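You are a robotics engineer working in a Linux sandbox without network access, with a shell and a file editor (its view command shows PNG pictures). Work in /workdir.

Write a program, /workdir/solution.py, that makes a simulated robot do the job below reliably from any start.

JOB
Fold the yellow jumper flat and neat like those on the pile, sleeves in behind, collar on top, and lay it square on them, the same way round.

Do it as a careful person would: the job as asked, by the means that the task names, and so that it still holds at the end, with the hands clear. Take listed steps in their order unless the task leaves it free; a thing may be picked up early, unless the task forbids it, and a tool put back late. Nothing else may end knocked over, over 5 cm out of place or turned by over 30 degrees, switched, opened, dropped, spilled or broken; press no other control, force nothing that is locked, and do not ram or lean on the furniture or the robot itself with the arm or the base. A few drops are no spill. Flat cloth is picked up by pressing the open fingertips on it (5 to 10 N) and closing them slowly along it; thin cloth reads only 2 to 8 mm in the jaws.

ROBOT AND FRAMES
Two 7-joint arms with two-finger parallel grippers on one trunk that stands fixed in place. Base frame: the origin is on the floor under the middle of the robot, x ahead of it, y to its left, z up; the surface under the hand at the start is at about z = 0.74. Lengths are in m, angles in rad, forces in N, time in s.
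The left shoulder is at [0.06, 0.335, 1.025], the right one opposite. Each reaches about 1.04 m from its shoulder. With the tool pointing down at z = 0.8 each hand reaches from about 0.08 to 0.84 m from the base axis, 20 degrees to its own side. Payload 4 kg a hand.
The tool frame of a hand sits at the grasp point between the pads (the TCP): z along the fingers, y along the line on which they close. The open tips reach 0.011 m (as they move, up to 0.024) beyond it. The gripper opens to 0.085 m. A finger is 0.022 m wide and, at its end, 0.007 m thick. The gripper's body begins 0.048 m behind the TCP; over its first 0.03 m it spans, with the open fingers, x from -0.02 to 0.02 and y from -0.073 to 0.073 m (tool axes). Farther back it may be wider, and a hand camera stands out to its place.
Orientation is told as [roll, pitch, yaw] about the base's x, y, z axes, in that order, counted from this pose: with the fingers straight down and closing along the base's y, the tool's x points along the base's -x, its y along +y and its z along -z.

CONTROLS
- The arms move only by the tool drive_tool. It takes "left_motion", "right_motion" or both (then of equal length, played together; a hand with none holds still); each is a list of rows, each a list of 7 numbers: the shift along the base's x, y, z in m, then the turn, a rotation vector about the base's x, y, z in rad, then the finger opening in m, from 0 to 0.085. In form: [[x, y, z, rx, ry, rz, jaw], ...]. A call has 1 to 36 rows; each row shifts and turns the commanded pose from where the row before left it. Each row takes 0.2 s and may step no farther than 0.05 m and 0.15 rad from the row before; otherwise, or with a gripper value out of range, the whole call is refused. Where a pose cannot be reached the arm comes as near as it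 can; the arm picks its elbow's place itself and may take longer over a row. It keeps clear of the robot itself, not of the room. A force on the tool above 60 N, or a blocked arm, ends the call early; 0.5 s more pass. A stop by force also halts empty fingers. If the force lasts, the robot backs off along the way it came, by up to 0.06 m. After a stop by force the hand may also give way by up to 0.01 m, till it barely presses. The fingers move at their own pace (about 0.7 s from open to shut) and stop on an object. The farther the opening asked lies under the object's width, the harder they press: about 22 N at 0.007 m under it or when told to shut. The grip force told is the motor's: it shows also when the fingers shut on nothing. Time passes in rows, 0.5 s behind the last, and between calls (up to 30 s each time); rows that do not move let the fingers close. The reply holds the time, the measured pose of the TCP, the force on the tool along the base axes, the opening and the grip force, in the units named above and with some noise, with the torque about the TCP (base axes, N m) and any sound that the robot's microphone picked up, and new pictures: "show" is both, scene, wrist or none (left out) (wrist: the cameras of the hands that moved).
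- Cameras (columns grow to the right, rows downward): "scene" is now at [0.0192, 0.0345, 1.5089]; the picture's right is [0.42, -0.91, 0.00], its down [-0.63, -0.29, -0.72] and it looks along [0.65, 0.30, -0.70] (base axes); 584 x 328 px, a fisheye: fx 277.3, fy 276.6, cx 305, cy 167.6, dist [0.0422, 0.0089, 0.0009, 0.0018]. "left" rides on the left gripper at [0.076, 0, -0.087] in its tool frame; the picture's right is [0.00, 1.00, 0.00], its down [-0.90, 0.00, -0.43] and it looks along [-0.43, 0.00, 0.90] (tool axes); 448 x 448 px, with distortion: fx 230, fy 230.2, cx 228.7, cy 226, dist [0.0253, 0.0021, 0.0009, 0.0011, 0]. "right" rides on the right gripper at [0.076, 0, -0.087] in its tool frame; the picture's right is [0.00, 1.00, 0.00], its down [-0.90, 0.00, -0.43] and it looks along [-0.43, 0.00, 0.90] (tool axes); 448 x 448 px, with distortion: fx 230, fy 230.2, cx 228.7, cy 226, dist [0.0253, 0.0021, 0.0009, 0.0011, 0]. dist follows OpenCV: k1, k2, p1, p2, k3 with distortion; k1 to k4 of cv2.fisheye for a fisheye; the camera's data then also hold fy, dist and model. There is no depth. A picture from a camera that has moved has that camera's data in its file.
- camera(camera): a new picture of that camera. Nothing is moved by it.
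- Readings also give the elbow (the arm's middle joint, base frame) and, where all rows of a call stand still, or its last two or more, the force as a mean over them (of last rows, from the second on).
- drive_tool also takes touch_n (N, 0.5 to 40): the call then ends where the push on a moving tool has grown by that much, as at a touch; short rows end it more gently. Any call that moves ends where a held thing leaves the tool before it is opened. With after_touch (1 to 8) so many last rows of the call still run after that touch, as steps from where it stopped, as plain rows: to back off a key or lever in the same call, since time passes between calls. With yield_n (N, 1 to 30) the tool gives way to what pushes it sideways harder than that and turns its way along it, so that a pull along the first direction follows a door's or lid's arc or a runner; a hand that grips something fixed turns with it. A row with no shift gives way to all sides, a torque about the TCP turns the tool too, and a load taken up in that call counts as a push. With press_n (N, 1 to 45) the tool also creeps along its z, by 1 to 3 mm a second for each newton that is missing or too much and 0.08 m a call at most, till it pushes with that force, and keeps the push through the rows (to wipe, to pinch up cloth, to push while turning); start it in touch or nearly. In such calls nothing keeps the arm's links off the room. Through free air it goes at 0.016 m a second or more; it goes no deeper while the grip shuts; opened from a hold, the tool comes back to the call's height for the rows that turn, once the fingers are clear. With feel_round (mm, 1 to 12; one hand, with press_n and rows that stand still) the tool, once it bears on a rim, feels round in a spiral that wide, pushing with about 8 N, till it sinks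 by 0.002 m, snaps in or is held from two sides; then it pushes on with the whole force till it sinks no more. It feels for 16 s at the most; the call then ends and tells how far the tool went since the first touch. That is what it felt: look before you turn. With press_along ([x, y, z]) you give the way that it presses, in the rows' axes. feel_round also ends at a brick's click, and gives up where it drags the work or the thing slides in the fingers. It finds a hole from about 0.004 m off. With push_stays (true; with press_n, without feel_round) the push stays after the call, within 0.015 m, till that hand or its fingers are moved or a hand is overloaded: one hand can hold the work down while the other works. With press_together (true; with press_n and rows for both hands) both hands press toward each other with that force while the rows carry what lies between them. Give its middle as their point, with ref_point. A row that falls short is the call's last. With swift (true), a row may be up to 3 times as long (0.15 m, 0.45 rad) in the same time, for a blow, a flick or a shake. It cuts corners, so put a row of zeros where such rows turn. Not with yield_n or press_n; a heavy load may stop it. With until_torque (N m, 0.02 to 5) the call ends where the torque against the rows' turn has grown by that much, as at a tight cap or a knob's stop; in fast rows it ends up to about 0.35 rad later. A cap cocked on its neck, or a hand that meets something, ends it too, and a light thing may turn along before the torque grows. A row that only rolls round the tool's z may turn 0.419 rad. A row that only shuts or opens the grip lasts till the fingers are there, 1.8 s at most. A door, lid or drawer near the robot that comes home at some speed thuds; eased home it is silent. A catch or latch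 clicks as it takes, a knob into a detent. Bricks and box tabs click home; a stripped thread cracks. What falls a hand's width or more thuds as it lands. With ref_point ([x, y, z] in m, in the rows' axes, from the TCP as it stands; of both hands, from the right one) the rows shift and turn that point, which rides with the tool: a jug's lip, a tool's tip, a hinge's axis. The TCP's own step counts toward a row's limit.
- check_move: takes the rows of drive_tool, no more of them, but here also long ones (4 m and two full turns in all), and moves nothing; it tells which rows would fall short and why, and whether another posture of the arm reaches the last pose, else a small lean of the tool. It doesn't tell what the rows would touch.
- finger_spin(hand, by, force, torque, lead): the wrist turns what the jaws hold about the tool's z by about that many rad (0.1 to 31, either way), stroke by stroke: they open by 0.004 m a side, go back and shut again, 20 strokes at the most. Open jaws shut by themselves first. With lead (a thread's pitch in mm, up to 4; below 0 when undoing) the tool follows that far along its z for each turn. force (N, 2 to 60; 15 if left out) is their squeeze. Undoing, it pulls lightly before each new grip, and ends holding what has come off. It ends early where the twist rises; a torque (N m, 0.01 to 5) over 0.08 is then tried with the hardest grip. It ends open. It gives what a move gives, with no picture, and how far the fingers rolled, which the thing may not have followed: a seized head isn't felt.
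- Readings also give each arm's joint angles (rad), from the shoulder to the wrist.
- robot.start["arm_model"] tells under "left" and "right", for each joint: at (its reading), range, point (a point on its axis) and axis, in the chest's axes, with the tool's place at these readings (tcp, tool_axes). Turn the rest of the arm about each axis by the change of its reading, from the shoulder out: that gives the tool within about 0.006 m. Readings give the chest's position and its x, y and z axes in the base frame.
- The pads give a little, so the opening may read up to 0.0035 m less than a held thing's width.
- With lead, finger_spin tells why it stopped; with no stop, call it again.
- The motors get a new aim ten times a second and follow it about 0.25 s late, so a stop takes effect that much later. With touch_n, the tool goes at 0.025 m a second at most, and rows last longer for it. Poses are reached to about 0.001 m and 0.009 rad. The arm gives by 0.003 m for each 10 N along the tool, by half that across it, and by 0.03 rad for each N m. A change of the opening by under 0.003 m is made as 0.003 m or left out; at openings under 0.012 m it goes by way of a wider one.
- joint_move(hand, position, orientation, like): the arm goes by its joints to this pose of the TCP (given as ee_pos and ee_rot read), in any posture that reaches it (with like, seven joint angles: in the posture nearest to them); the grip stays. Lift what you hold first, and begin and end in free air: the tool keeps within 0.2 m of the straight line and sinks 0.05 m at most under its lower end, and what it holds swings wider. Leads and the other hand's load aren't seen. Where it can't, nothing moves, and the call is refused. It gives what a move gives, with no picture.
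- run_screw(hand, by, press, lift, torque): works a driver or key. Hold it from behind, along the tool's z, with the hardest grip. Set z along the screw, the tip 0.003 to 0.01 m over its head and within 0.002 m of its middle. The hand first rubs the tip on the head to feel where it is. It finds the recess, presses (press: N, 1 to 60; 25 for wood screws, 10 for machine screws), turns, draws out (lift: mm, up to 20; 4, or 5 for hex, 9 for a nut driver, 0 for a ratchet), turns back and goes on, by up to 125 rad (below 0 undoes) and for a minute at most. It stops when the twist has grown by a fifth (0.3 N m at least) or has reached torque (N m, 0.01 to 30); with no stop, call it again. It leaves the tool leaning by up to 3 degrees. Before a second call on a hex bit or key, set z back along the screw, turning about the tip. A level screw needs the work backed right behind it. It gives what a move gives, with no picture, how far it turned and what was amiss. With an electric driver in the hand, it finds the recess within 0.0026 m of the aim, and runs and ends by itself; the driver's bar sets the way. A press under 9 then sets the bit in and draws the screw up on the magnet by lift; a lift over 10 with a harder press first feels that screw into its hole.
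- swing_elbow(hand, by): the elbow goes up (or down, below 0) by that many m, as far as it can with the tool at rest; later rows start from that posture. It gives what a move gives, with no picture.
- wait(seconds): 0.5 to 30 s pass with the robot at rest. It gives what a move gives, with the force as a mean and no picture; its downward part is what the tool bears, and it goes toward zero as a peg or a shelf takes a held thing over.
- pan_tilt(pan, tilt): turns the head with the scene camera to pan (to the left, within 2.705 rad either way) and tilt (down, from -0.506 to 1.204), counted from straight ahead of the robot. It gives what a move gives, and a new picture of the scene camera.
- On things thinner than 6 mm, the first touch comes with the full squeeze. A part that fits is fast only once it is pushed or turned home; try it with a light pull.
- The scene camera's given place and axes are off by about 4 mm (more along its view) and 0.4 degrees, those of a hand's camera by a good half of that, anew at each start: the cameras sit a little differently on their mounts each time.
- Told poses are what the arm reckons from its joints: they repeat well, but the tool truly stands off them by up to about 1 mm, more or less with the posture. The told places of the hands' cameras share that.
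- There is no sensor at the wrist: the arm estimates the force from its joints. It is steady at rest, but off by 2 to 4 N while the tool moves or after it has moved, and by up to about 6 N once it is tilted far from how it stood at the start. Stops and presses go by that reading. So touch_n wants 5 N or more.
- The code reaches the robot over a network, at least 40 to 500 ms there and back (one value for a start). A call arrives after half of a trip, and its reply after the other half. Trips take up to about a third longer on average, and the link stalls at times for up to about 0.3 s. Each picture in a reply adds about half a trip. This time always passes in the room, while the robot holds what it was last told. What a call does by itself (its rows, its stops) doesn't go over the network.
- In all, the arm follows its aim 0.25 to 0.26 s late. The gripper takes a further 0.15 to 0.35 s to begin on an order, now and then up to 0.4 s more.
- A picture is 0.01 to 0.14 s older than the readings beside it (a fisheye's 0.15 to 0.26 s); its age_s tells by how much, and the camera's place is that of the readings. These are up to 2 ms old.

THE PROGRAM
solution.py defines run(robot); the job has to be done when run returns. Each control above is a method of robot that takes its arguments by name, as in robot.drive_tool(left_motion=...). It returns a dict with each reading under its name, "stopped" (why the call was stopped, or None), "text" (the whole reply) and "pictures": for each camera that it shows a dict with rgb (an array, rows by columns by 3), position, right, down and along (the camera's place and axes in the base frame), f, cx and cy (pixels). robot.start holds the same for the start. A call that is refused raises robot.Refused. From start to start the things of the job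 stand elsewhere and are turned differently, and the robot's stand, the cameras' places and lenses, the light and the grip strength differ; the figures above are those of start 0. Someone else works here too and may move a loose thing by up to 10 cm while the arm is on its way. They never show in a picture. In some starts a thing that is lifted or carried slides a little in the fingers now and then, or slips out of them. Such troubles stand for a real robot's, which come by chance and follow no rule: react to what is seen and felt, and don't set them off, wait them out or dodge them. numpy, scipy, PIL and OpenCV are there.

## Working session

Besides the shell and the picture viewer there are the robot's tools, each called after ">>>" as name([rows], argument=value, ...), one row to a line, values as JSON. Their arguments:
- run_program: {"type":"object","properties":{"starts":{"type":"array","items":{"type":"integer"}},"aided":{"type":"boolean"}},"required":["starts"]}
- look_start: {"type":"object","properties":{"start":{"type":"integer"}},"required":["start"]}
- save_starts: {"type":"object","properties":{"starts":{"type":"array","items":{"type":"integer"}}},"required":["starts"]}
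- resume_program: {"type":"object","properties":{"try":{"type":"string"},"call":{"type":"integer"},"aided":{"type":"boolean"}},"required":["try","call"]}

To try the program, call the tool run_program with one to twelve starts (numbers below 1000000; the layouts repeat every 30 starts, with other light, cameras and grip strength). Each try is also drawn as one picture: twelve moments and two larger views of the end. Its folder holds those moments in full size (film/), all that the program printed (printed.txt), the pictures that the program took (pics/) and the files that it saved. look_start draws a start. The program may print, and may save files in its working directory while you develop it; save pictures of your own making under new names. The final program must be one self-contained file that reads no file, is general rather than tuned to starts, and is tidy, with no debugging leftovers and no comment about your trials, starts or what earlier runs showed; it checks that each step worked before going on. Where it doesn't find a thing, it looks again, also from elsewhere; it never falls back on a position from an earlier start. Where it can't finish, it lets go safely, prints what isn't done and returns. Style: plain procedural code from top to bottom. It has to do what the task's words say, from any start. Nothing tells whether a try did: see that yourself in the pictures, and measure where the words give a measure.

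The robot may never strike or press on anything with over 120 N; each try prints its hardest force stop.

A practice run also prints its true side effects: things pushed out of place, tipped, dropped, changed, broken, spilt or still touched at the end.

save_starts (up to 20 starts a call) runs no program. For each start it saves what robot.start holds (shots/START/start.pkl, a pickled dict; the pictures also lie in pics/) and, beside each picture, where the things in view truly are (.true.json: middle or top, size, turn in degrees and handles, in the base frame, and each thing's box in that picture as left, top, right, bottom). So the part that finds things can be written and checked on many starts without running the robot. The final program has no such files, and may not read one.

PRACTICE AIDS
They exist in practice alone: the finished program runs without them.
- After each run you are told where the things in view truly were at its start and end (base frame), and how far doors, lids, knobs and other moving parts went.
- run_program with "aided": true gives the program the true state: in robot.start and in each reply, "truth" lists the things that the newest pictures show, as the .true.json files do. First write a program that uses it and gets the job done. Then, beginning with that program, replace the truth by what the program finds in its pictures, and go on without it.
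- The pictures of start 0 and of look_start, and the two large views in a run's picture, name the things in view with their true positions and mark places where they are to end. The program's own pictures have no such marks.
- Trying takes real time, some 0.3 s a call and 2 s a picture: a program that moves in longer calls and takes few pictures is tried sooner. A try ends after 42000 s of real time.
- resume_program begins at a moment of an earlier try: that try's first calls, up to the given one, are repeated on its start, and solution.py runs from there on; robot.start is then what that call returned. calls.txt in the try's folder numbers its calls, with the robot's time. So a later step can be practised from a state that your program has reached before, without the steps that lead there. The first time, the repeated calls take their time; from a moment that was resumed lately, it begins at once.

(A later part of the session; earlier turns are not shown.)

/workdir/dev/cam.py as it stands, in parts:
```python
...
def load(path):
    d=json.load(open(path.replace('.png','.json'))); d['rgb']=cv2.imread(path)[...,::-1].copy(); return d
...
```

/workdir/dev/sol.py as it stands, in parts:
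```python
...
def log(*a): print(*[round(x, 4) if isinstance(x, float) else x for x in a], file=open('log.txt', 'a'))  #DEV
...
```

View /workdir/dev/a.png

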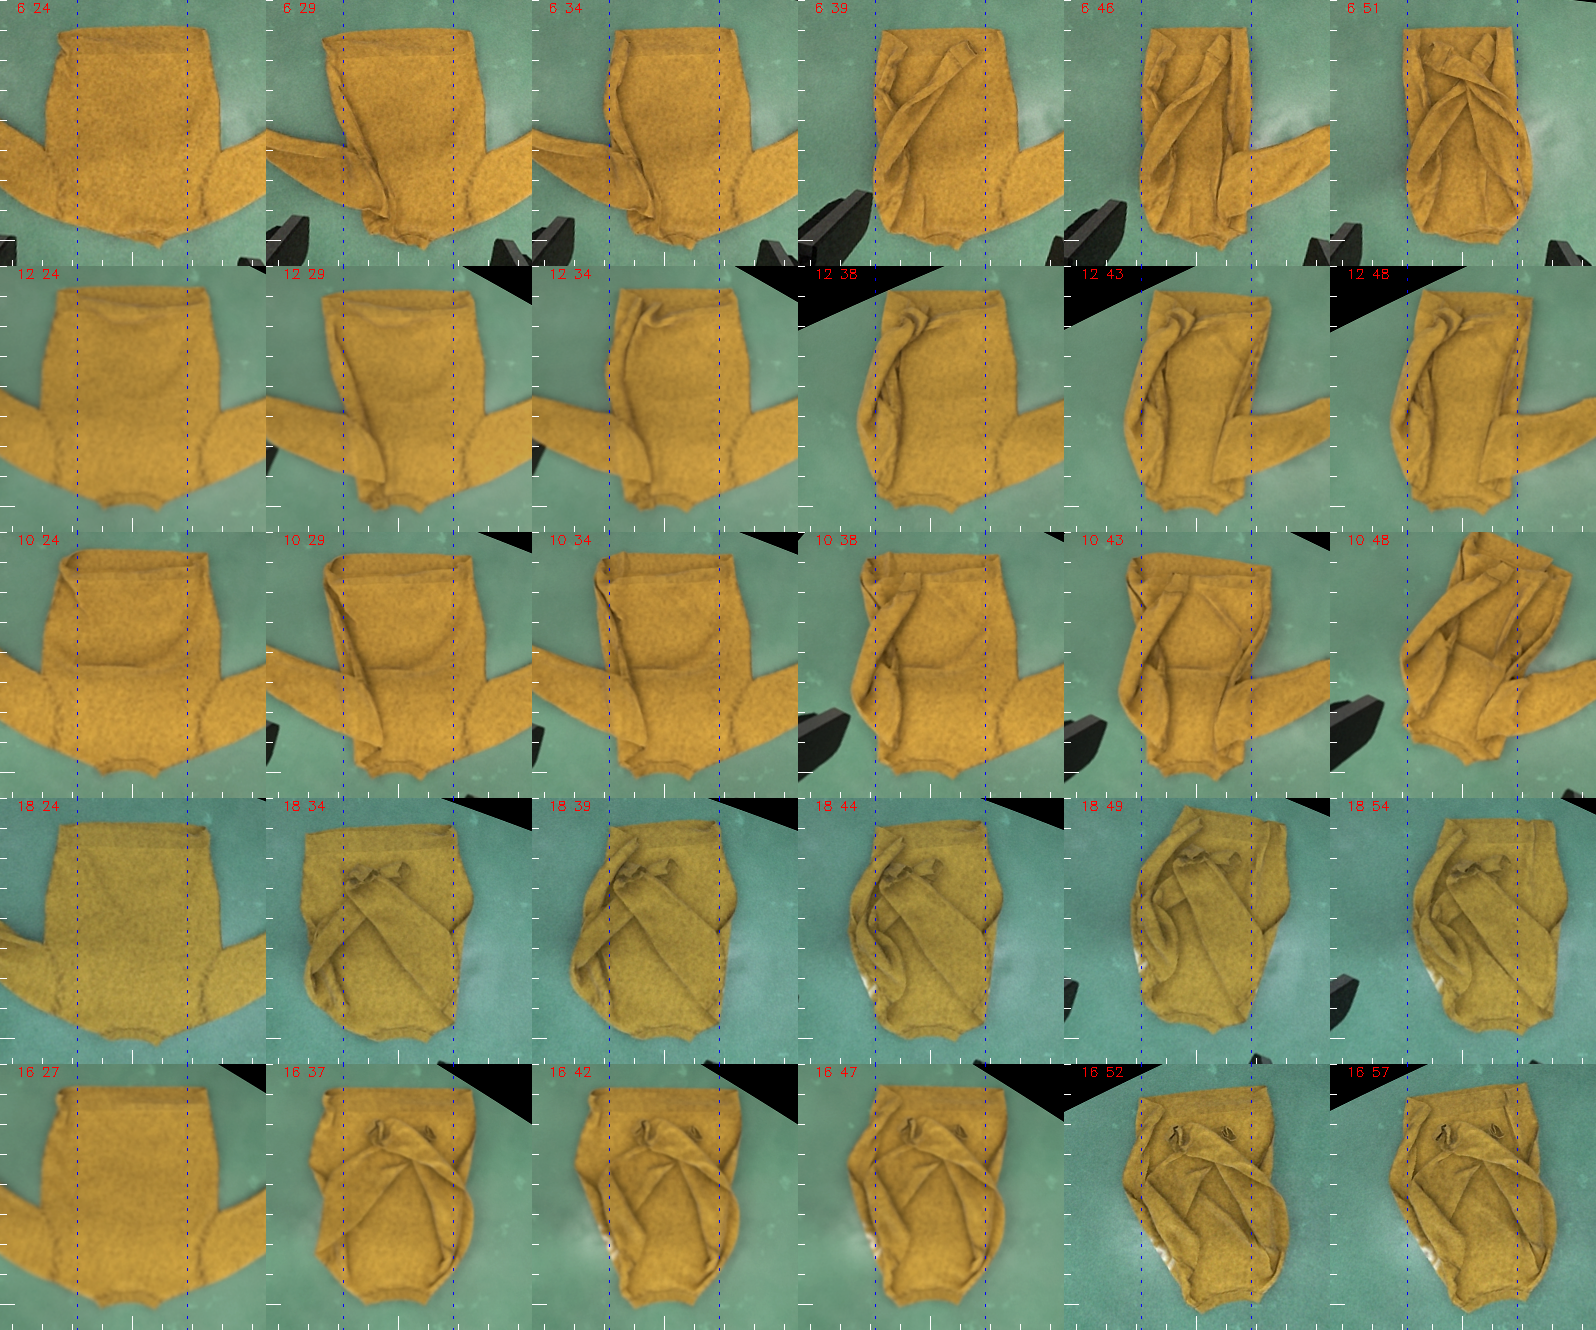

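```bash
cd /workdir; cat dev/t1.py dev/mock.py dev/hooks.py dev/build.py; python3 dev/build.py dev dev/sol.py; time python3 dev/t1.py | tail -40
```

```text
import sys,pickle,glob,json; sys.path.insert(0,'/workdir/dev')
from sol import *
import sol; sol.log=lambda *a:None
costs=[]
sol.log=lambda *a: costs.append(a[1][0]) if a[0]=='place' else None
ims=[]
for i in range(30):
    s=pickle.load(open(f'/workdir/shots/{i}/start.pkl','rb')); P=s['pictures']
    t=json.load(open(glob.glob(f'/workdir/shots/{i}/pics/*scene.true.json')[0])); t=t['things'] if isinstance(t,dict) else t
    h=[x for x in t if x['name']=='yellow jumper'][0]; p=max([x for x in t if 'folded' in x['name']],key=lambda x:x['centre'][2])
    ok=find_table([P['scene']]); ax=toward(np.radians(p['yaw']+90)); job.pile_top=.791; job.middle=np.array(h['centre'][:2])
    job.pile=(np.array(p['centre'][:2]),ax); job.pile_foot=np.zeros(2); job.side=1 if ax[0]>0 else -1
    pl=0
    im=colours(P['scene'],GRID,TABLE).clip(0,255).astype(np.uint8); im[~job.table]//=3; im[job.table&~job.free]=(255,0,0)
    u,v=local(job.pile,GRID); free=job.table&(np.maximum(abs(u),abs(v))>.107); job.room=CELL*(ndimage.distance_transform_edt(free)-ndimage.distance_transform_edt(~free))
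    costs.clear(); t0=time.time()
    def dr(f,pts,c): cv2.polylines(im,[np.array([((spot(f,*q)-CORNER)/CELL)[::-1] for q in pts]).astype(np.int32)],False,c,4)
    taker='left' if job.side>0 else 'right'
    f=place_for_trail(taker); dr(f,[(0,0),(0,.34),(.03,.31)],(255,255,255))
    f=place_for_folding(job.side); dr(f,[(.047,0),(.128,.04),(.33,.27),(.3,.3),(.14,.145),(.125,.345),(-.125,.345),(-.14,.145),(-.3,.3),(-.33,.27),(-.128,.04),(-.047,0),(.047,0)],(255,0,255))
    print(i,round(pl,2),np.round(costs,1),end=' | '); im=cv2.resize(im[::-1,::-1],None,fx=.3,fy=.3,interpolation=cv2.INTER_AREA); cv2.putText(im,str(i),(3,14),0,.5,(255,255,0),1); ims.append(im)
print(time.time()-t0)
cv2.imwrite('/workdir/dev/a.png',np.vstack([np.hstack(ims[i:i+5]) for i in range(0,30,5)])[...,::-1])
# kinematic mock with a drawn scene: finds plain bugs and unreachable rows
import sys,os,pickle,glob,json,traceback; sys.path.insert(0,'/workdir/dev'); os.makedirs('/tmp/mock',exist_ok=True); os.chdir('/tmp/mock')
import sol; from sol import *
sol.keep=lambda *a:None; sol.draw=lambda *a:None
class R:
    class Refused(Exception): pass
    def __init__(s,i):
        s.start=pickle.load(open(f'/workdir/shots/{i}/start.pkl','rb'))
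        t=json.load(open(glob.glob(f'/workdir/shots/{i}/pics/*scene.true.json')[0])); t=t['things'] if isinstance(t,dict) else t
        h=[x for x in t if x['name']=='yellow jumper'][0]; p=max([x for x in t if 'folded' in x['name']],key=lambda x:x['centre'][2])
        s.pile=(np.array(p['centre'][:2]),toward(np.radians(p['yaw']+90))); find_table([s.start['pictures']['scene']]); P=GRID[job.table]; s.lo,s.hi=P.min(0),P.max(0)
        if s.hi[1]-s.lo[1]<1.1: s.hi[1]=s.lo[1]+1.2
        s.p={k:np.array(s.start[k+'_ee_pos']) for k in HANDS}; s.q={k:Rotation.from_euler('xyz',s.start[k+'_ee_rot']) for k in HANDS}; s.g={k:.085 for k in HANDS}
        s.scene=dict(s.start['pictures']['scene']); s.t=0; s.worst={}; s.near={}; s.awake=0
        f=(np.array(h['centre'][:2]),s.pile[1]); s.shape(f,[(.09,.09),(-.07,.09),(-.07,.08),(-.15,.08),(-.15,.03),(-.07,.03),(-.07,-.09),(.09,-.09)])
    def shape(s,f,pts): s.poly=np.array([spot(f,*q) for q in pts])
    def sym(s,f,pts): s.shape(f,pts+[(-u,v) for u,v in pts[::-1]])
    def render(s,pic):
        H,W=pic['rgb'].shape[:2]; x,y=np.meshgrid((np.arange(W)-pic['cx'])/pic['f'],(np.arange(H)-pic['cy'])/pic['fy']); r=np.hypot(x,y)+1e-9
        if pic['model']=='fisheye':
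            t=r/(1+.042*r*r); t=r/(1+.042*t*t+.009*t**4); d=np.stack([x/r*np.sin(t),y/r*np.sin(t),np.cos(t)],-1)
        else: k=1+pic['dist'][0]*r*r*.95; d=np.stack([x/k,y/k,x*0+1],-1)
        d=d@np.array([pic['right'],pic['down'],pic['along']]); hit=lambda z:pic['position'][:2]+d[...,:2]*((z-pic['position'][2])/np.minimum(d[...,2],-1e-3))[...,None]
        im=np.full((H,W,3),40,np.uint8); P=hit(TABLE); im[((P>s.lo)&(P<s.hi)).all(-1)]=(85,130,105)
        m=np.zeros(GRID.shape[:2],np.uint8); cv2.fillPoly(m,[((s.poly-CORNER)/CELL)[:,::-1].round().astype(np.int32)],1); im[lookup(m,hit(TABLE+.004))>0]=(175,130,50)
        for z in (.745,.76,.775,.791):
            u,v=local(s.pile,hit(z)); im[np.maximum(abs(u),abs(v))<.092]=(175,130,50)
        im[(abs(u)<.092)&((abs(abs(v+.015)-.026)<.003)|(abs(v+.015)/.019+abs(u%.031-.0155)/.014<1))]=(225,210,180)
        for k in HANDS:
            if s.g[k]==0 and s.p[k][2]>1.4:
                a=project(pic,np.array([s.p[k]-[0,0,.3],s.p[k]-[0,0,.7]])).astype(int); cv2.line(im,tuple(a[0].tolist()),tuple(a[1].tolist()),(175,130,50),12)
        return dict(pic,rgb=im)
    def pic(s,c):
        if c=='scene': return s.render(s.scene)
        T=s.q[c].as_matrix()@np.diag([-1,1,-1.]); return s.render(dict(s.start['pictures'][c],position=s.p[c]+T@[.076,0,-.087],right=T@[0,1,0],down=T@unit([-.9,0,-.43]),along=T@unit([-.43,0,.9])))
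    def reply(s,cams=()):
        r=dict(stopped=None,text='',time_s=s.t,pictures={c:s.pic(c) for c in cams})
        for k in HANDS: r.update({k+'_ee_pos':s.p[k].tolist(),k+'_ee_rot':s.q[k].as_euler('xyz').tolist(),k+'_force':[0,0,8*(s.p[k][2]<.79)],k+'_finger_gap':max(s.g[k],.003),k+'_finger_force':20,k+'_joint angles':[0,.5,0,1.3,0,1.3,0]})
        return r
    def balls(s,k):
        T=s.q[k].as_matrix()@np.diag([-1,1,-1.]); w=.03+s.g[k]/2
        B=np.array([[0,0,.012,.012],[0,w-.02,-.055,.025],[0,.02-w,-.055,.025],[0,0,-.1,.045],[.076,.028,-.097,.02],[.076,-.028,-.097,.02]]+[[0,0,-z,.047] for z in (.16,.22,.28,.31)])
        P=s.p[k]+B[:,:3]@T.T; w=P[-1]-SHOULDER[k]; d=np.linalg.norm(w); el=np.arcsin(w[2]/d)-np.arccos(np.clip((d*d+.314**2-.42**2)/(2*d*.314),-1,1))
        f=np.r_[unit(w[:2])*np.cos(el),np.sin(el)]; return np.r_[P,P[-1]-np.outer([.08,.16,.24,.31],f)],np.r_[B[:,3],[.05]*4],d
    def drive_tool(s,show='none',**kw):
        M={k:kw[k+'_motion'] for k in HANDS if k+'_motion' in kw}; n=len(next(iter(M.values()))); assert 1<=n<=36; c=caller(3)
        if 0 in s.g.values(): s.awake+=n*.2+.8
        for i in range(n):
            for k in M:
                r=np.array(M[k][i]); assert np.linalg.norm(r[:3])<=(.15 if kw.get('swift') else .05) and np.linalg.norm(r[3:6])<=(.45 if kw.get('swift') else .15) and 0<=r[6]<=.085,r
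                s.p[k]=s.p[k]+r[:3]; s.q[k]=Rotation.from_rotvec(r[3:6])*s.q[k]; s.g[k]=r[6]
            A,B=s.balls('left'),s.balls('right'); gap=(np.linalg.norm(A[0][:,None]-B[0],axis=-1)-A[1][:,None]-B[1]).min()
            if gap<.012: s.near[c+' arms']=min(s.near.get(c+' arms',1),round(gap,3))
            for k,(P,rad,d) in zip(HANDS,(A,B)):
                if d>.728: s.worst[c]=max(s.worst.get(c,0),round(d,3))
                u,v=local(s.pile,P[:,:2]); g=(np.hypot(np.hypot(np.maximum(abs(u)-.1,0),np.maximum(abs(v)-.1,0)),np.maximum(P[:,2]-.791,0))-rad)[c.startswith('lay_on_pile'):].min()
                if g<.005: s.near[c+' pile']=min(s.near.get(c+' pile',1),round(g,3))
                g=(P[1:,2]-rad[1:]).min()-TABLE
                if g<.005: s.near[c+' table']=min(s.near.get(c+' table',1),round(g,3))
        s.t+=n*.2+.5; return s.reply({'none':[],'wrist':list(M),'scene':['scene']}[show] if c in('pinch','look','measure_pile','picture_from_above') or show=='wrist' else [])
    def joint_move(s,hand,position,orientation,like): s.p[hand]=np.array(position); s.q[hand]=Rotation.from_euler('xyz',orientation); return s.reply()
    def pan_tilt(s,pan,tilt):
        a=np.r_[toward(pan)*np.cos(tilt),-np.sin(tilt)]; r=np.r_[-left_of(toward(pan)),0]; s.scene.update(along=a,right=r,down=np.cross(a,r)); return s.reply()
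    def camera(s,camera): return dict(pictures={camera:s.pic(camera)})
def caller(k):
    f=sys._getframe(k-1)
    while f.f_code.co_name in('move','carry','<dictcomp>','<listcomp>'): f=f.f_back
    n=f.f_code.co_name
    while f.f_code.co_name in('pinch','turn_over','let_go','pinch_ends'): f=f.f_back
    return n if n==f.f_code.co_name else f.f_code.co_name+'.'+n
def after(name,fn):
    if not hasattr(sol,name): return
    old=getattr(sol,name)
    def new(*a,**k): r=old(*a,**k); fn(r,*a); return r
    setattr(sol,name,new)
L={}
exec(open('/workdir/dev/hooks.py').read())
for i in map(int,sys.argv[1:]):
    open('log.txt','w'); rb=R(i)
    try: sol.run(rb)
    except Exception: traceback.print_exc()
    print(i,'t',round(rb.t),'held',round(rb.awake),'far',{k:float(v) for k,v in rb.worst.items()},'near',{k:float(v) for k,v in rb.near.items()})
after('place_for_trail',lambda r,*a:L.update(trail=r))
after('hanging_length',lambda r,*a:rb.sym(L['trail'],[(.022,.02),(.05,.2),(.05,.3)]))
after('place_for_folding',lambda r,*a:L.update(body=r))
after('lay_by_cuffs',lambda r,*a:rb.sym(L['body'],[(.125,-.045),(.135,.045),(.335,.275),(.3,.3),(.14,.15)]))
BODY=[(.125,.345),(.14,.145),(.3,.3),(.335,.275),(.128,.04),(.047,0)]
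after('open_out',lambda r,*a:rb.sym(L['body'],BODY))
after('fold_sides',lambda r,*a:(rb.sym(L['body'],[(.088,.345),(.088,.02),(.047,0)]),r.__dict__.update(sol.look().__dict__)))
after('fold_in_half',lambda r,*a:rb.sym(L['body'],[(.088,.345),(.088,.17)]))
import sys,glob,re
src=''.join(open(f).read() for f in sorted(glob.glob('/workdir/dev/src/[1-9]_*.py')))
if len(sys.argv)>1 and sys.argv[1]=='final':
    src=''.join(l for l in src.splitlines(True) if not l.rstrip().endswith('#DEV'))
else:
    src=src.replace('job = SimpleNamespace()\n','job = SimpleNamespace()\n'+open('/workdir/dev/src/0_dev.py').read(),1)
open(sys.argv[2] if len(sys.argv)>2 else '/workdir/solution.py','w').write(src)
0 0 [ 1.3 11.7] | 1 0 [0.1 0.8] | 2 0 [0.1 1.1] | 3 0 [ 0.8 13.8] | 4 0 [0.2 2.2] | 5 0 [0.1 0.2] | 6 0 [0. 1.] | 7 0 [0.1 0.7] | 8 0 [0.7 4.7] | 9 0 [0.2 6.6] | 10 0 [0.1 1.8] | 11 0 [0.2 2.5] | 12 0 [0.1 0.5] | 13 0 [0.3 3.8] | 14 0 [0.  0.1] | 15 0 [ 1.2 11.9] | 16 0 [0.  0.4] | 17 0 [0.  0.1] | 18 0 [0.1 0.5] | 19 0 [0.  0.3] | 20 0 [0.8 3.6] | 21 0 [0.  0.3] | 22 0 [0.1 0.3] | 23 0 [0.1 1.6] | 24 0 [0.1 1.8] | 25 0 [0.1 0.4] | 26 0 [0.9 4.9] | 27 0 [0.5 2.8] | 28 0 [0.1 0.5] | 29 0 [0.3 3.1] | 0.7913353443145752
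real	0m27.478s
user	0m27.267s
sys	0m0.432s
```

View /workdir/dev/a.png

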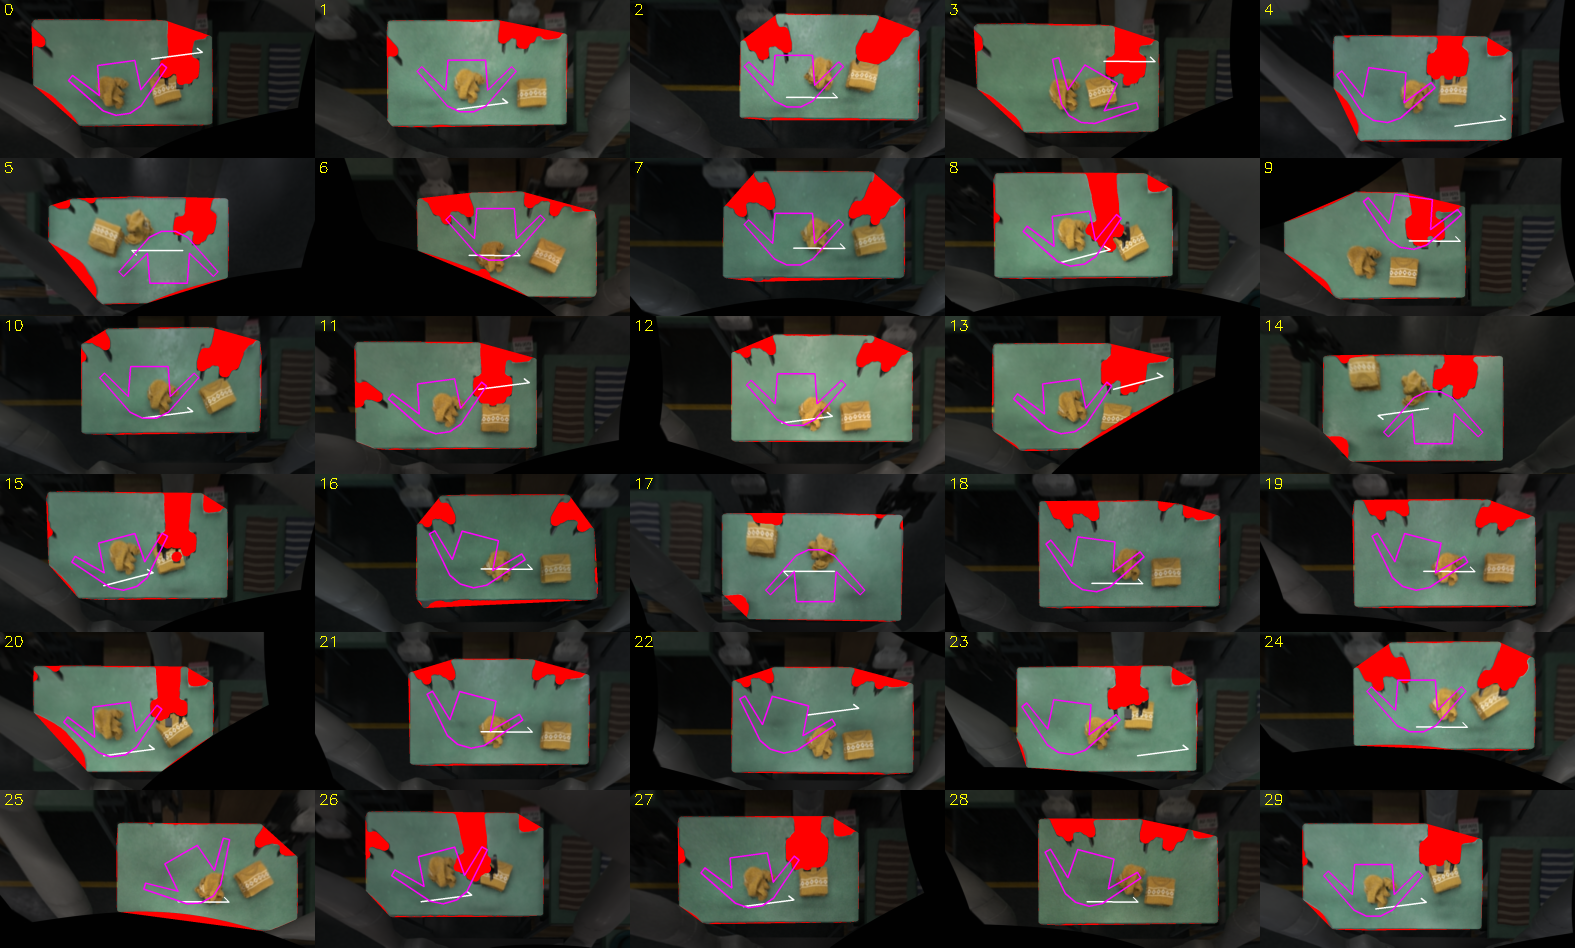

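```bash
cd /workdir; python3 - <<'E'
import re,numpy as np,json,glob
g=lambda x:re.findall(r'\| (\w) \[([^\]]*)\] err (\S+) F\[([^\]]*)\] gap (\S+)',x)
for s in (22,6,18):
    L=[l for l in open(f'runs/009_start{s}/log.txt').read().split('\n') if not l.startswith('  pic')]
    for i,l in enumerate(L):
        if l.startswith('shift') and not L[i+1].startswith(('shift','SETB')):
            j=i+2
            while L[j].startswith('press'): j+=1
            k=i-1
            while L[k].startswith('shift'): k-=1
            for h in range(len(g(L[i+1]))):
                rows=[g(L[m])[h] for m in [k]+list(range(i+1,j+2)) if len(g(L[m]))>h]
                print(s,rows[0][0],' '.join('%.1f:%s'%(1000*(float(r[1].split()[2])-.7405),r[3].split(',')[2].strip()) for r in rows[1:]),'idle',rows[0][3].split(',')[2],'gap',rows[-1][4], 'real',[re.search(r'real=(\d+)',L[m]).group(1) for m in (k,j+1)])
for i in range(30):
    t=json.load(open(glob.glob(f'shots/{i}/pics/*scene.true.json')[0]))['things']; p=max([x for x in t if 'folded' in x['name']],key=lambda x:x['centre'][2])
    print(i,p['centre'][:2],round(p['yaw']+90),end=' | ')
E
grep -A14 'pic 052' runs/009_start22/log.txt | cut -c1-260
```

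```text
22 r 20.5:4 20.5:6 19.5:7 19.5:10 24.5:11 31.5:-2 idle  1 gap 6.8/9 real ['40', '262']
22 l 20.5:2 20.5:3 19.5:4 19.5:5 19.5:7 24.5:9 30.5:-1 idle  -1 gap 4.7/10 real ['898', '1139']
22 l 25.5:4 25.5:7 25.5:7 25.5:7 25.5:7 26.5:8 36.5:-1 idle  0 gap 2.1/37 real ['1621', '1743']
22 r 26.5:2 26.5:6 25.5:8 25.5:8 25.5:10 27.5:12 33.5:0 idle  2 gap 2.3/6 real ['1621', '1743']
22 l 25.5:3 25.5:6 25.5:6 34.5:-3 idle  -1 gap 2.1/37 real ['1869', '1956']
22 l 25.5:2 24.5:3 24.5:4 24.5:6 26.5:5 33.5:0 idle  -1 gap 3.1/7 real ['2056', '2141']
22 l 24.5:5 24.5:6 24.5:7 26.5:6 33.5:-2 idle  0 gap 3.6/11 real ['2231', '2328']
22 l 25.5:3 25.5:5 24.5:8 24.5:7 25.5:7 33.5:-1 idle  0 gap 3.6/9 real ['2432', '2540']
22 r 25.5:1 24.5:4 24.5:4 24.5:7 25.5:10 30.5:3 idle  0 gap 3.6/8 real ['2432', '2540']
22 l 23.5:2 23.5:5 23.5:6 23.5:6 23.5:7 25.5:9 30.5:0 idle  0 gap 2.3/36 real ['2638', '2746']
22 l 25.5:1 24.5:6 24.5:8 26.5:9 34.5:0 idle  1 gap 2.9/6 real ['2868', '2969']
22 r 26.5:5 26.5:6 26.5:8 27.5:5 35.5:0 idle  1 gap 2.1/37 real ['2868', '2969']
22 l 29.5:0 26.5:0 24.5:3 24.5:4 24.5:7 25.5:4 33.5:0 idle  0 gap 3.9/11 real ['3079', '3223']
22 r 29.5:2 27.5:3 26.5:5 25.5:6 25.5:7 28.5:7 35.5:1 idle  2 gap 3.1/8 real ['3079', '3223']
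6 r 20.5:5 20.5:7 20.5:7 19.5:8 25.5:9 31.5:1 idle  2 gap 6.1/9 real ['38', '203']
6 l 19.5:1 19.5:4 19.5:6 23.5:7 33.5:-1 idle  0 gap 4.2/22 real ['805', '950']
6 l 26.5:5 25.5:8 25.5:8 25.5:9 27.5:9 35.5:0 idle  1 gap 2.7/3 real ['1291', '1392']
6 r 25.5:6 25.5:6 25.5:6 25.5:9 26.5:8 36.5:1 idle  1 gap 2.3/22 real ['1291', '1392']
6 l 25.5:6 25.5:6 25.5:8 26.5:5 35.5:-2 idle  1 gap 3.4/7 real ['1516', '1614']
6 l 25.5:2 25.5:4 25.5:5 25.5:6 26.5:8 33.5:1 idle  0 gap 3.4/4 real ['1705', '1782']
6 l 25.5:4 25.5:5 24.5:6 24.5:7 26.5:9 32.5:0 idle  0 gap 4.2/22 real ['1869', '1979']
6 l 25.5:4 25.5:6 25.5:7 25.5:7 25.5:7 25.5:7 33.5:0 idle  0 gap 3.4/5 real ['2116', '2232']
6 r 25.5:2 24.5:4 23.5:6 23.5:7 23.5:8 25.5:9 30.5:0 idle  1 gap 2.3/22 real ['2116', '2232']
6 l 24.5:1 23.5:2 23.5:4 23.5:5 25.5:6 33.5:-1 idle  -2 gap 3.0/22 real ['2317', '2410']
6 l 26.5:7 26.5:8 26.5:10 27.5:10 37.5:-1 idle  2 gap 3.0/22 real ['2533', '2626']
6 r 25.5:4 25.5:6 25.5:8 26.5:8 34.5:2 idle  2 gap 1.9/22 real ['2533', '2626']
6 l 28.5:2 27.5:2 26.5:4 26.5:5 26.5:6 28.5:6 35.5:-1 idle  0 gap 8.0/14 real ['2745', '3032']
6 r 30.5:3 27.5:5 26.5:6 26.5:6 26.5:7 29.5:8 37.5:2 idle  1 gap 6.1/8 real ['2745', '3032']
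18 r 20.5:3 20.5:4 20.5:6 20.5:7 25.5:6 31.5:-2 idle  0 gap 5.1/26 real ['38', '228']
18 l 19.5:2 19.5:5 19.5:8 23.5:7 31.5:-1 idle  0 gap 4.3/8 real ['621', '756']
18 l 26.5:0 25.5:5 25.5:9 25.5:9 26.5:9 34.5:-2 idle  0 gap 3.9/6 real ['1065', '1188']
18 r 26.5:2 26.5:6 26.5:5 26.5:7 27.5:7 35.5:-1 idle  -1 gap 3.1/6 real ['1065', '1188']
18 l 24.5:3 24.5:4 24.5:6 26.5:6 33.5:-3 idle  -1 gap 2.7/39 real ['1333', '1436']
18 l 26.5:0 26.5:6 28.5:5 36.5:-2 idle  0 gap 3.1/43 real ['1562', '1642']
18 l 24.5:2 24.5:5 24.5:5 24.5:6 25.5:6 32.5:-1 idle  -1 gap 3.5/7 real ['1831', '1920']
18 l 24.5:2 24.5:4 24.5:7 25.5:5 34.5:0 idle  0 gap 2.3/6 real ['2013', '2103']
18 l 26.5:3 26.5:4 26.5:6 26.5:5 34.5:-1 idle  0 gap 3.5/11 real ['2185', '2250']
18 l 26.5:4 26.5:6 26.5:6 25.5:10 26.5:8 33.5:0 idle  1 gap 4.3/12 real ['2317', '2416']
18 l 26.5:3 26.5:5 26.5:6 27.5:4 36.5:-3 idle  0 gap 1.6/43 real ['2489', '2591']
18 r 25.5:3 25.5:6 25.5:8 26.5:6 34.5:-2 idle  1 gap 2.0/43 real ['2489', '2591']
18 l 30.5:0 27.5:1 26.5:0 26.5:3 26.5:3 26.5:3 35.5:-3 idle  -1 gap 3.5/10 real ['2711', '2812']
18 r 29.5:2 28.5:2 25.5:4 25.5:6 25.5:6 25.5:3 34.5:-1 idle  1 gap 2.3/8 real ['2711', '2812']
0 [0.539, 0.083] 16 | 1 [0.511, -0.242] 3 | 2 [0.63, -0.343] -9 | 3 [0.515, 0.145] 13 | 4 [0.536, -0.083] -1 | 5 [0.604, 0.484] 160 | 6 [0.471, -0.343] -23 | 7 [0.595, -0.391] 13 | 8 [0.576, -0.051] 29 | 9 [0.374, 0.22] -3 | 10 [0.593, -0.241] 27 | 11 [0.449, -0.005] -1 | 12 [0.465, -0.298] 6 | 13 [0.451, 0.055] -7 | 14 [0.74, 0.49] 185 | 15 [0.571, 0.061] 18 | 16 [0.505, -0.405] 4 | 17 [0.691, 0.31] 176 | 18 [0.476, -0.271] 3 | 19 [0.496, -0.381] -3 | 20 [0.487, 0.026] 35 | 21 [0.439, -0.401] -3 | 22 [0.385, -0.313] 8 | 23 [0.572, -0.099] -2 | 24 [0.662, -0.326] 32 | 25 [0.536, -0.477] 31 | 26 [0.575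, -0.008] -17 | 27 [0.516, -0.028] 4 | 28 [0.464, -0.235] -5 | 29 [0.553, -0.028] 20 |   pic 052_pinch_right
  pic 053_pinch_left
shift [-0. -0.] agreement 0.92893434
shift [-0.     0.006] agreement 0.91943115
pinch t=325.7 real=2885  | l [0.462 0.24  0.766] err 0.001 F[1, -1, 1] gap 33.5/0 j[-0.6, 1.0, -0.7, 1.8, -0.1, 0.7, 2.0] | r [0.405 0.103 0.767] err 0.002 F[-1, 1, 5] gap 34.1/0 j[0.6, 0.8, -0.2, 2.1, 0.6, -0.4, 0.0]
press_down t=326.8 real=2899  | l [0.462 0.24  0.765] err 0.002 F[0, 0, 6] gap 33.5/0 j[-0.6, 1.0, -0.7, 1.8, -0.1, 0.7, 2.1] | r [0.405 0.103 0.767] err 0.003 F[-1, 1, 6] gap 34.1/1 j[0.6, 0.8, -0.2, 2.1, 0.6, -0.4, 0.0]
press_down t=327.8 real=2911  | l [0.462 0.24  0.765] err 0.003 F[0, 0, 8] gap 33.5/1 j[-0.6, 1.0, -0.7, 1.8, -0.1, 0.7, 2.1] | r [0.405 0.103 0.767] err 0.003 F[-1, 2, 8] gap 34.1/0 j[0.6, 0.8, -0.2, 2.1, 0.6, -0.4, 0.0]
pinch t=330.4 real=2944  | l [0.478 0.236 0.767] err 0.004 F[-2, 0, 9] gap 2.9/7 j[-0.6, 1.0, -0.7, 1.8, -0.0, 0.7, 2.0] | r [0.421 0.099 0.768] err 0.003 F[-2, 1, 5] gap 3.6/5 j[0.5, 0.8, -0.2, 2.0, 0.6, -0.3, 0.0]
pinch t=332.2 real=2969  | l [0.479 0.235 0.775] err 0.001 F[1, 2, 0] gap 2.9/6 j[-0.6, 1.0, -0.7, 1.8, -0.1, 0.8, 2.0] | r [0.421 0.097 0.776] err 0.001 F[0, 2, 0] gap 2.1/37 j[0.5, 0.8, -0.3, 2.0, 0.7, -0.3, -0.0]
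  pic 054_pinch_right
  pic 055_pinch_left
turn_over t=335.6 real=3013  | l [0.732 0.162 0.778] err 0.001 F[1, -1, 0] gap 2.9/6 j[-0.2, 1.3, -0.6, 0.8, -0.1, 1.1, 1.9] | r [0.709 0.014 0.775] err 0.001 F[-3, 3, 4] gap 2.1/37 j[-0.1, 1.4, -1.1, 1.1, 0.7, 0.7, 0.7]
  pic 056_turn_over_scene
let_go t=339.4 real=3057  | l [0.738 0.159 0.891] err 0.001 F[-1, 1, 1] gap 22.1/0 j[-0.2, 1.2, -0.6, 0.7, -0.1, 1.3, 1.8] | r [ 0.717 -0.009  0.889] err 0.002 F[-2, 1, 0] gap 22.1/0 j[-0.2, 1.2, -1.2, 1.0, 0.7, 0.9, 0.7]
park t=344.2 real=3061  | l [0.329 0.65  1.06 ] err 0.001 F[0, -3, -1] gap 85.3/0 j[-0.8, 0.2, 0.1, 1.6, -0.0, 1.2, 0.0] | r [ 0.329 -0.501  1.06 ] err 0.002 F[0, 1, 1] gap 85.3/0 j[-1.8, -0.1, -1.2, 1.8, -0.1, 1.2, 0.1]
```

```bash
cd /workdir; python3 - <<'E'
import re,numpy as np
num=lambda l:np.array([float(x) for x in re.findall(r'-?\d+\.\d*(?:e-?\d+)?',l)])
for s in (21,16,19,6,12,25,18,22,28,1,17,10):
    L=open(f'runs/009_start{s}/log.txt').read().split('\n')
    ln=[num(l).mean() for l in L if l.startswith('length')]; en=[num(l)[-2:] for l in L if l.startswith('end')]
    out=[]
    for a,e in zip(ln,en):
        h=max(min(a,.72)-.26,.15); d=np.hypot(.34-e[1],e[0]); out.append('len %.2f h %.2f d %.2f sum %.2f hyp %.2f'%(a,h,d,h+d,np.hypot(h,d)))
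    print(s,out,[np.round(num(l.split(' ',2)[2]),2).tolist() for l in L if l.startswith('cuff')])
E
python3 dev/z.py dev/a.png 009 4 0.42 400 22:24 6:24 12:24 10:24 18:24 21:24 19:24 25:24 1:24 28:24 16:27 22:29
```

```text
21 ['len 0.73 h 0.46 d 0.39 sum 0.85 hyp 0.60'] [[0.34, 0.27, 0.73, 0.68], [-0.32, 0.24, -0.58, 0.81]]
16 ['len 0.73 h 0.46 d 0.39 sum 0.85 hyp 0.60'] [[0.34, 0.28, 0.6, 0.8], [-0.31, 0.25, -0.58, 0.81]]
19 ['len 0.73 h 0.46 d 0.40 sum 0.86 hyp 0.61'] [[0.34, 0.29, 0.72, 0.7], [-0.32, 0.24, -0.55, 0.84]]
6 ['len 0.74 h 0.46 d 0.39 sum 0.85 hyp 0.60'] [[0.28, 0.19, 0.91, 0.41], [-0.27, 0.2, -0.84, 0.53]]
12 ['len 0.62 h 0.36 d 0.41 sum 0.77 hyp 0.55'] [[0.28, 0.19, 0.82, 0.57], [-0.28, 0.18, -0.91, 0.41]]
25 ['len 0.62 h 0.36 d 0.40 sum 0.76 hyp 0.54'] [[0.33, 0.27, 0.67, 0.74], [-0.33, 0.24, -0.68, 0.73]]
18 ['len 0.77 h 0.46 d 0.38 sum 0.84 hyp 0.60'] [[0.35, 0.26, 0.83, 0.56], [-0.32, 0.23, -0.59, 0.81]]
22 ['len 0.79 h 0.46 d 0.39 sum 0.85 hyp 0.60'] [[0.3, 0.18, 0.96, 0.27], [-0.28, 0.2, -0.89, 0.46]]
28 ['len 0.81 h 0.46 d 0.38 sum 0.84 hyp 0.60'] [[0.4, 0.26, 0.98, 0.18]]
1 ['len 0.60 h 0.34 d 0.36 sum 0.71 hyp 0.50'] [[0.32, 0.3, 0.59, 0.81], [-0.33, 0.19, -0.72, 0.7]]
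17 ['len 0.58 h 0.32 d 0.40 sum 0.72 hyp 0.51', 'len 0.61 h 0.35 d 0.40 sum 0.75 hyp 0.53'] [[0.33, 0.26, 0.71, 0.71], [-0.31, 0.24, -0.87, 0.49]]
10 ['len 0.65 h 0.39 d 0.37 sum 0.75 hyp 0.53'] [[0.28, 0.22, 0.86, 0.5], [-0.17, 0.33, -0.9, 0.43]]
```

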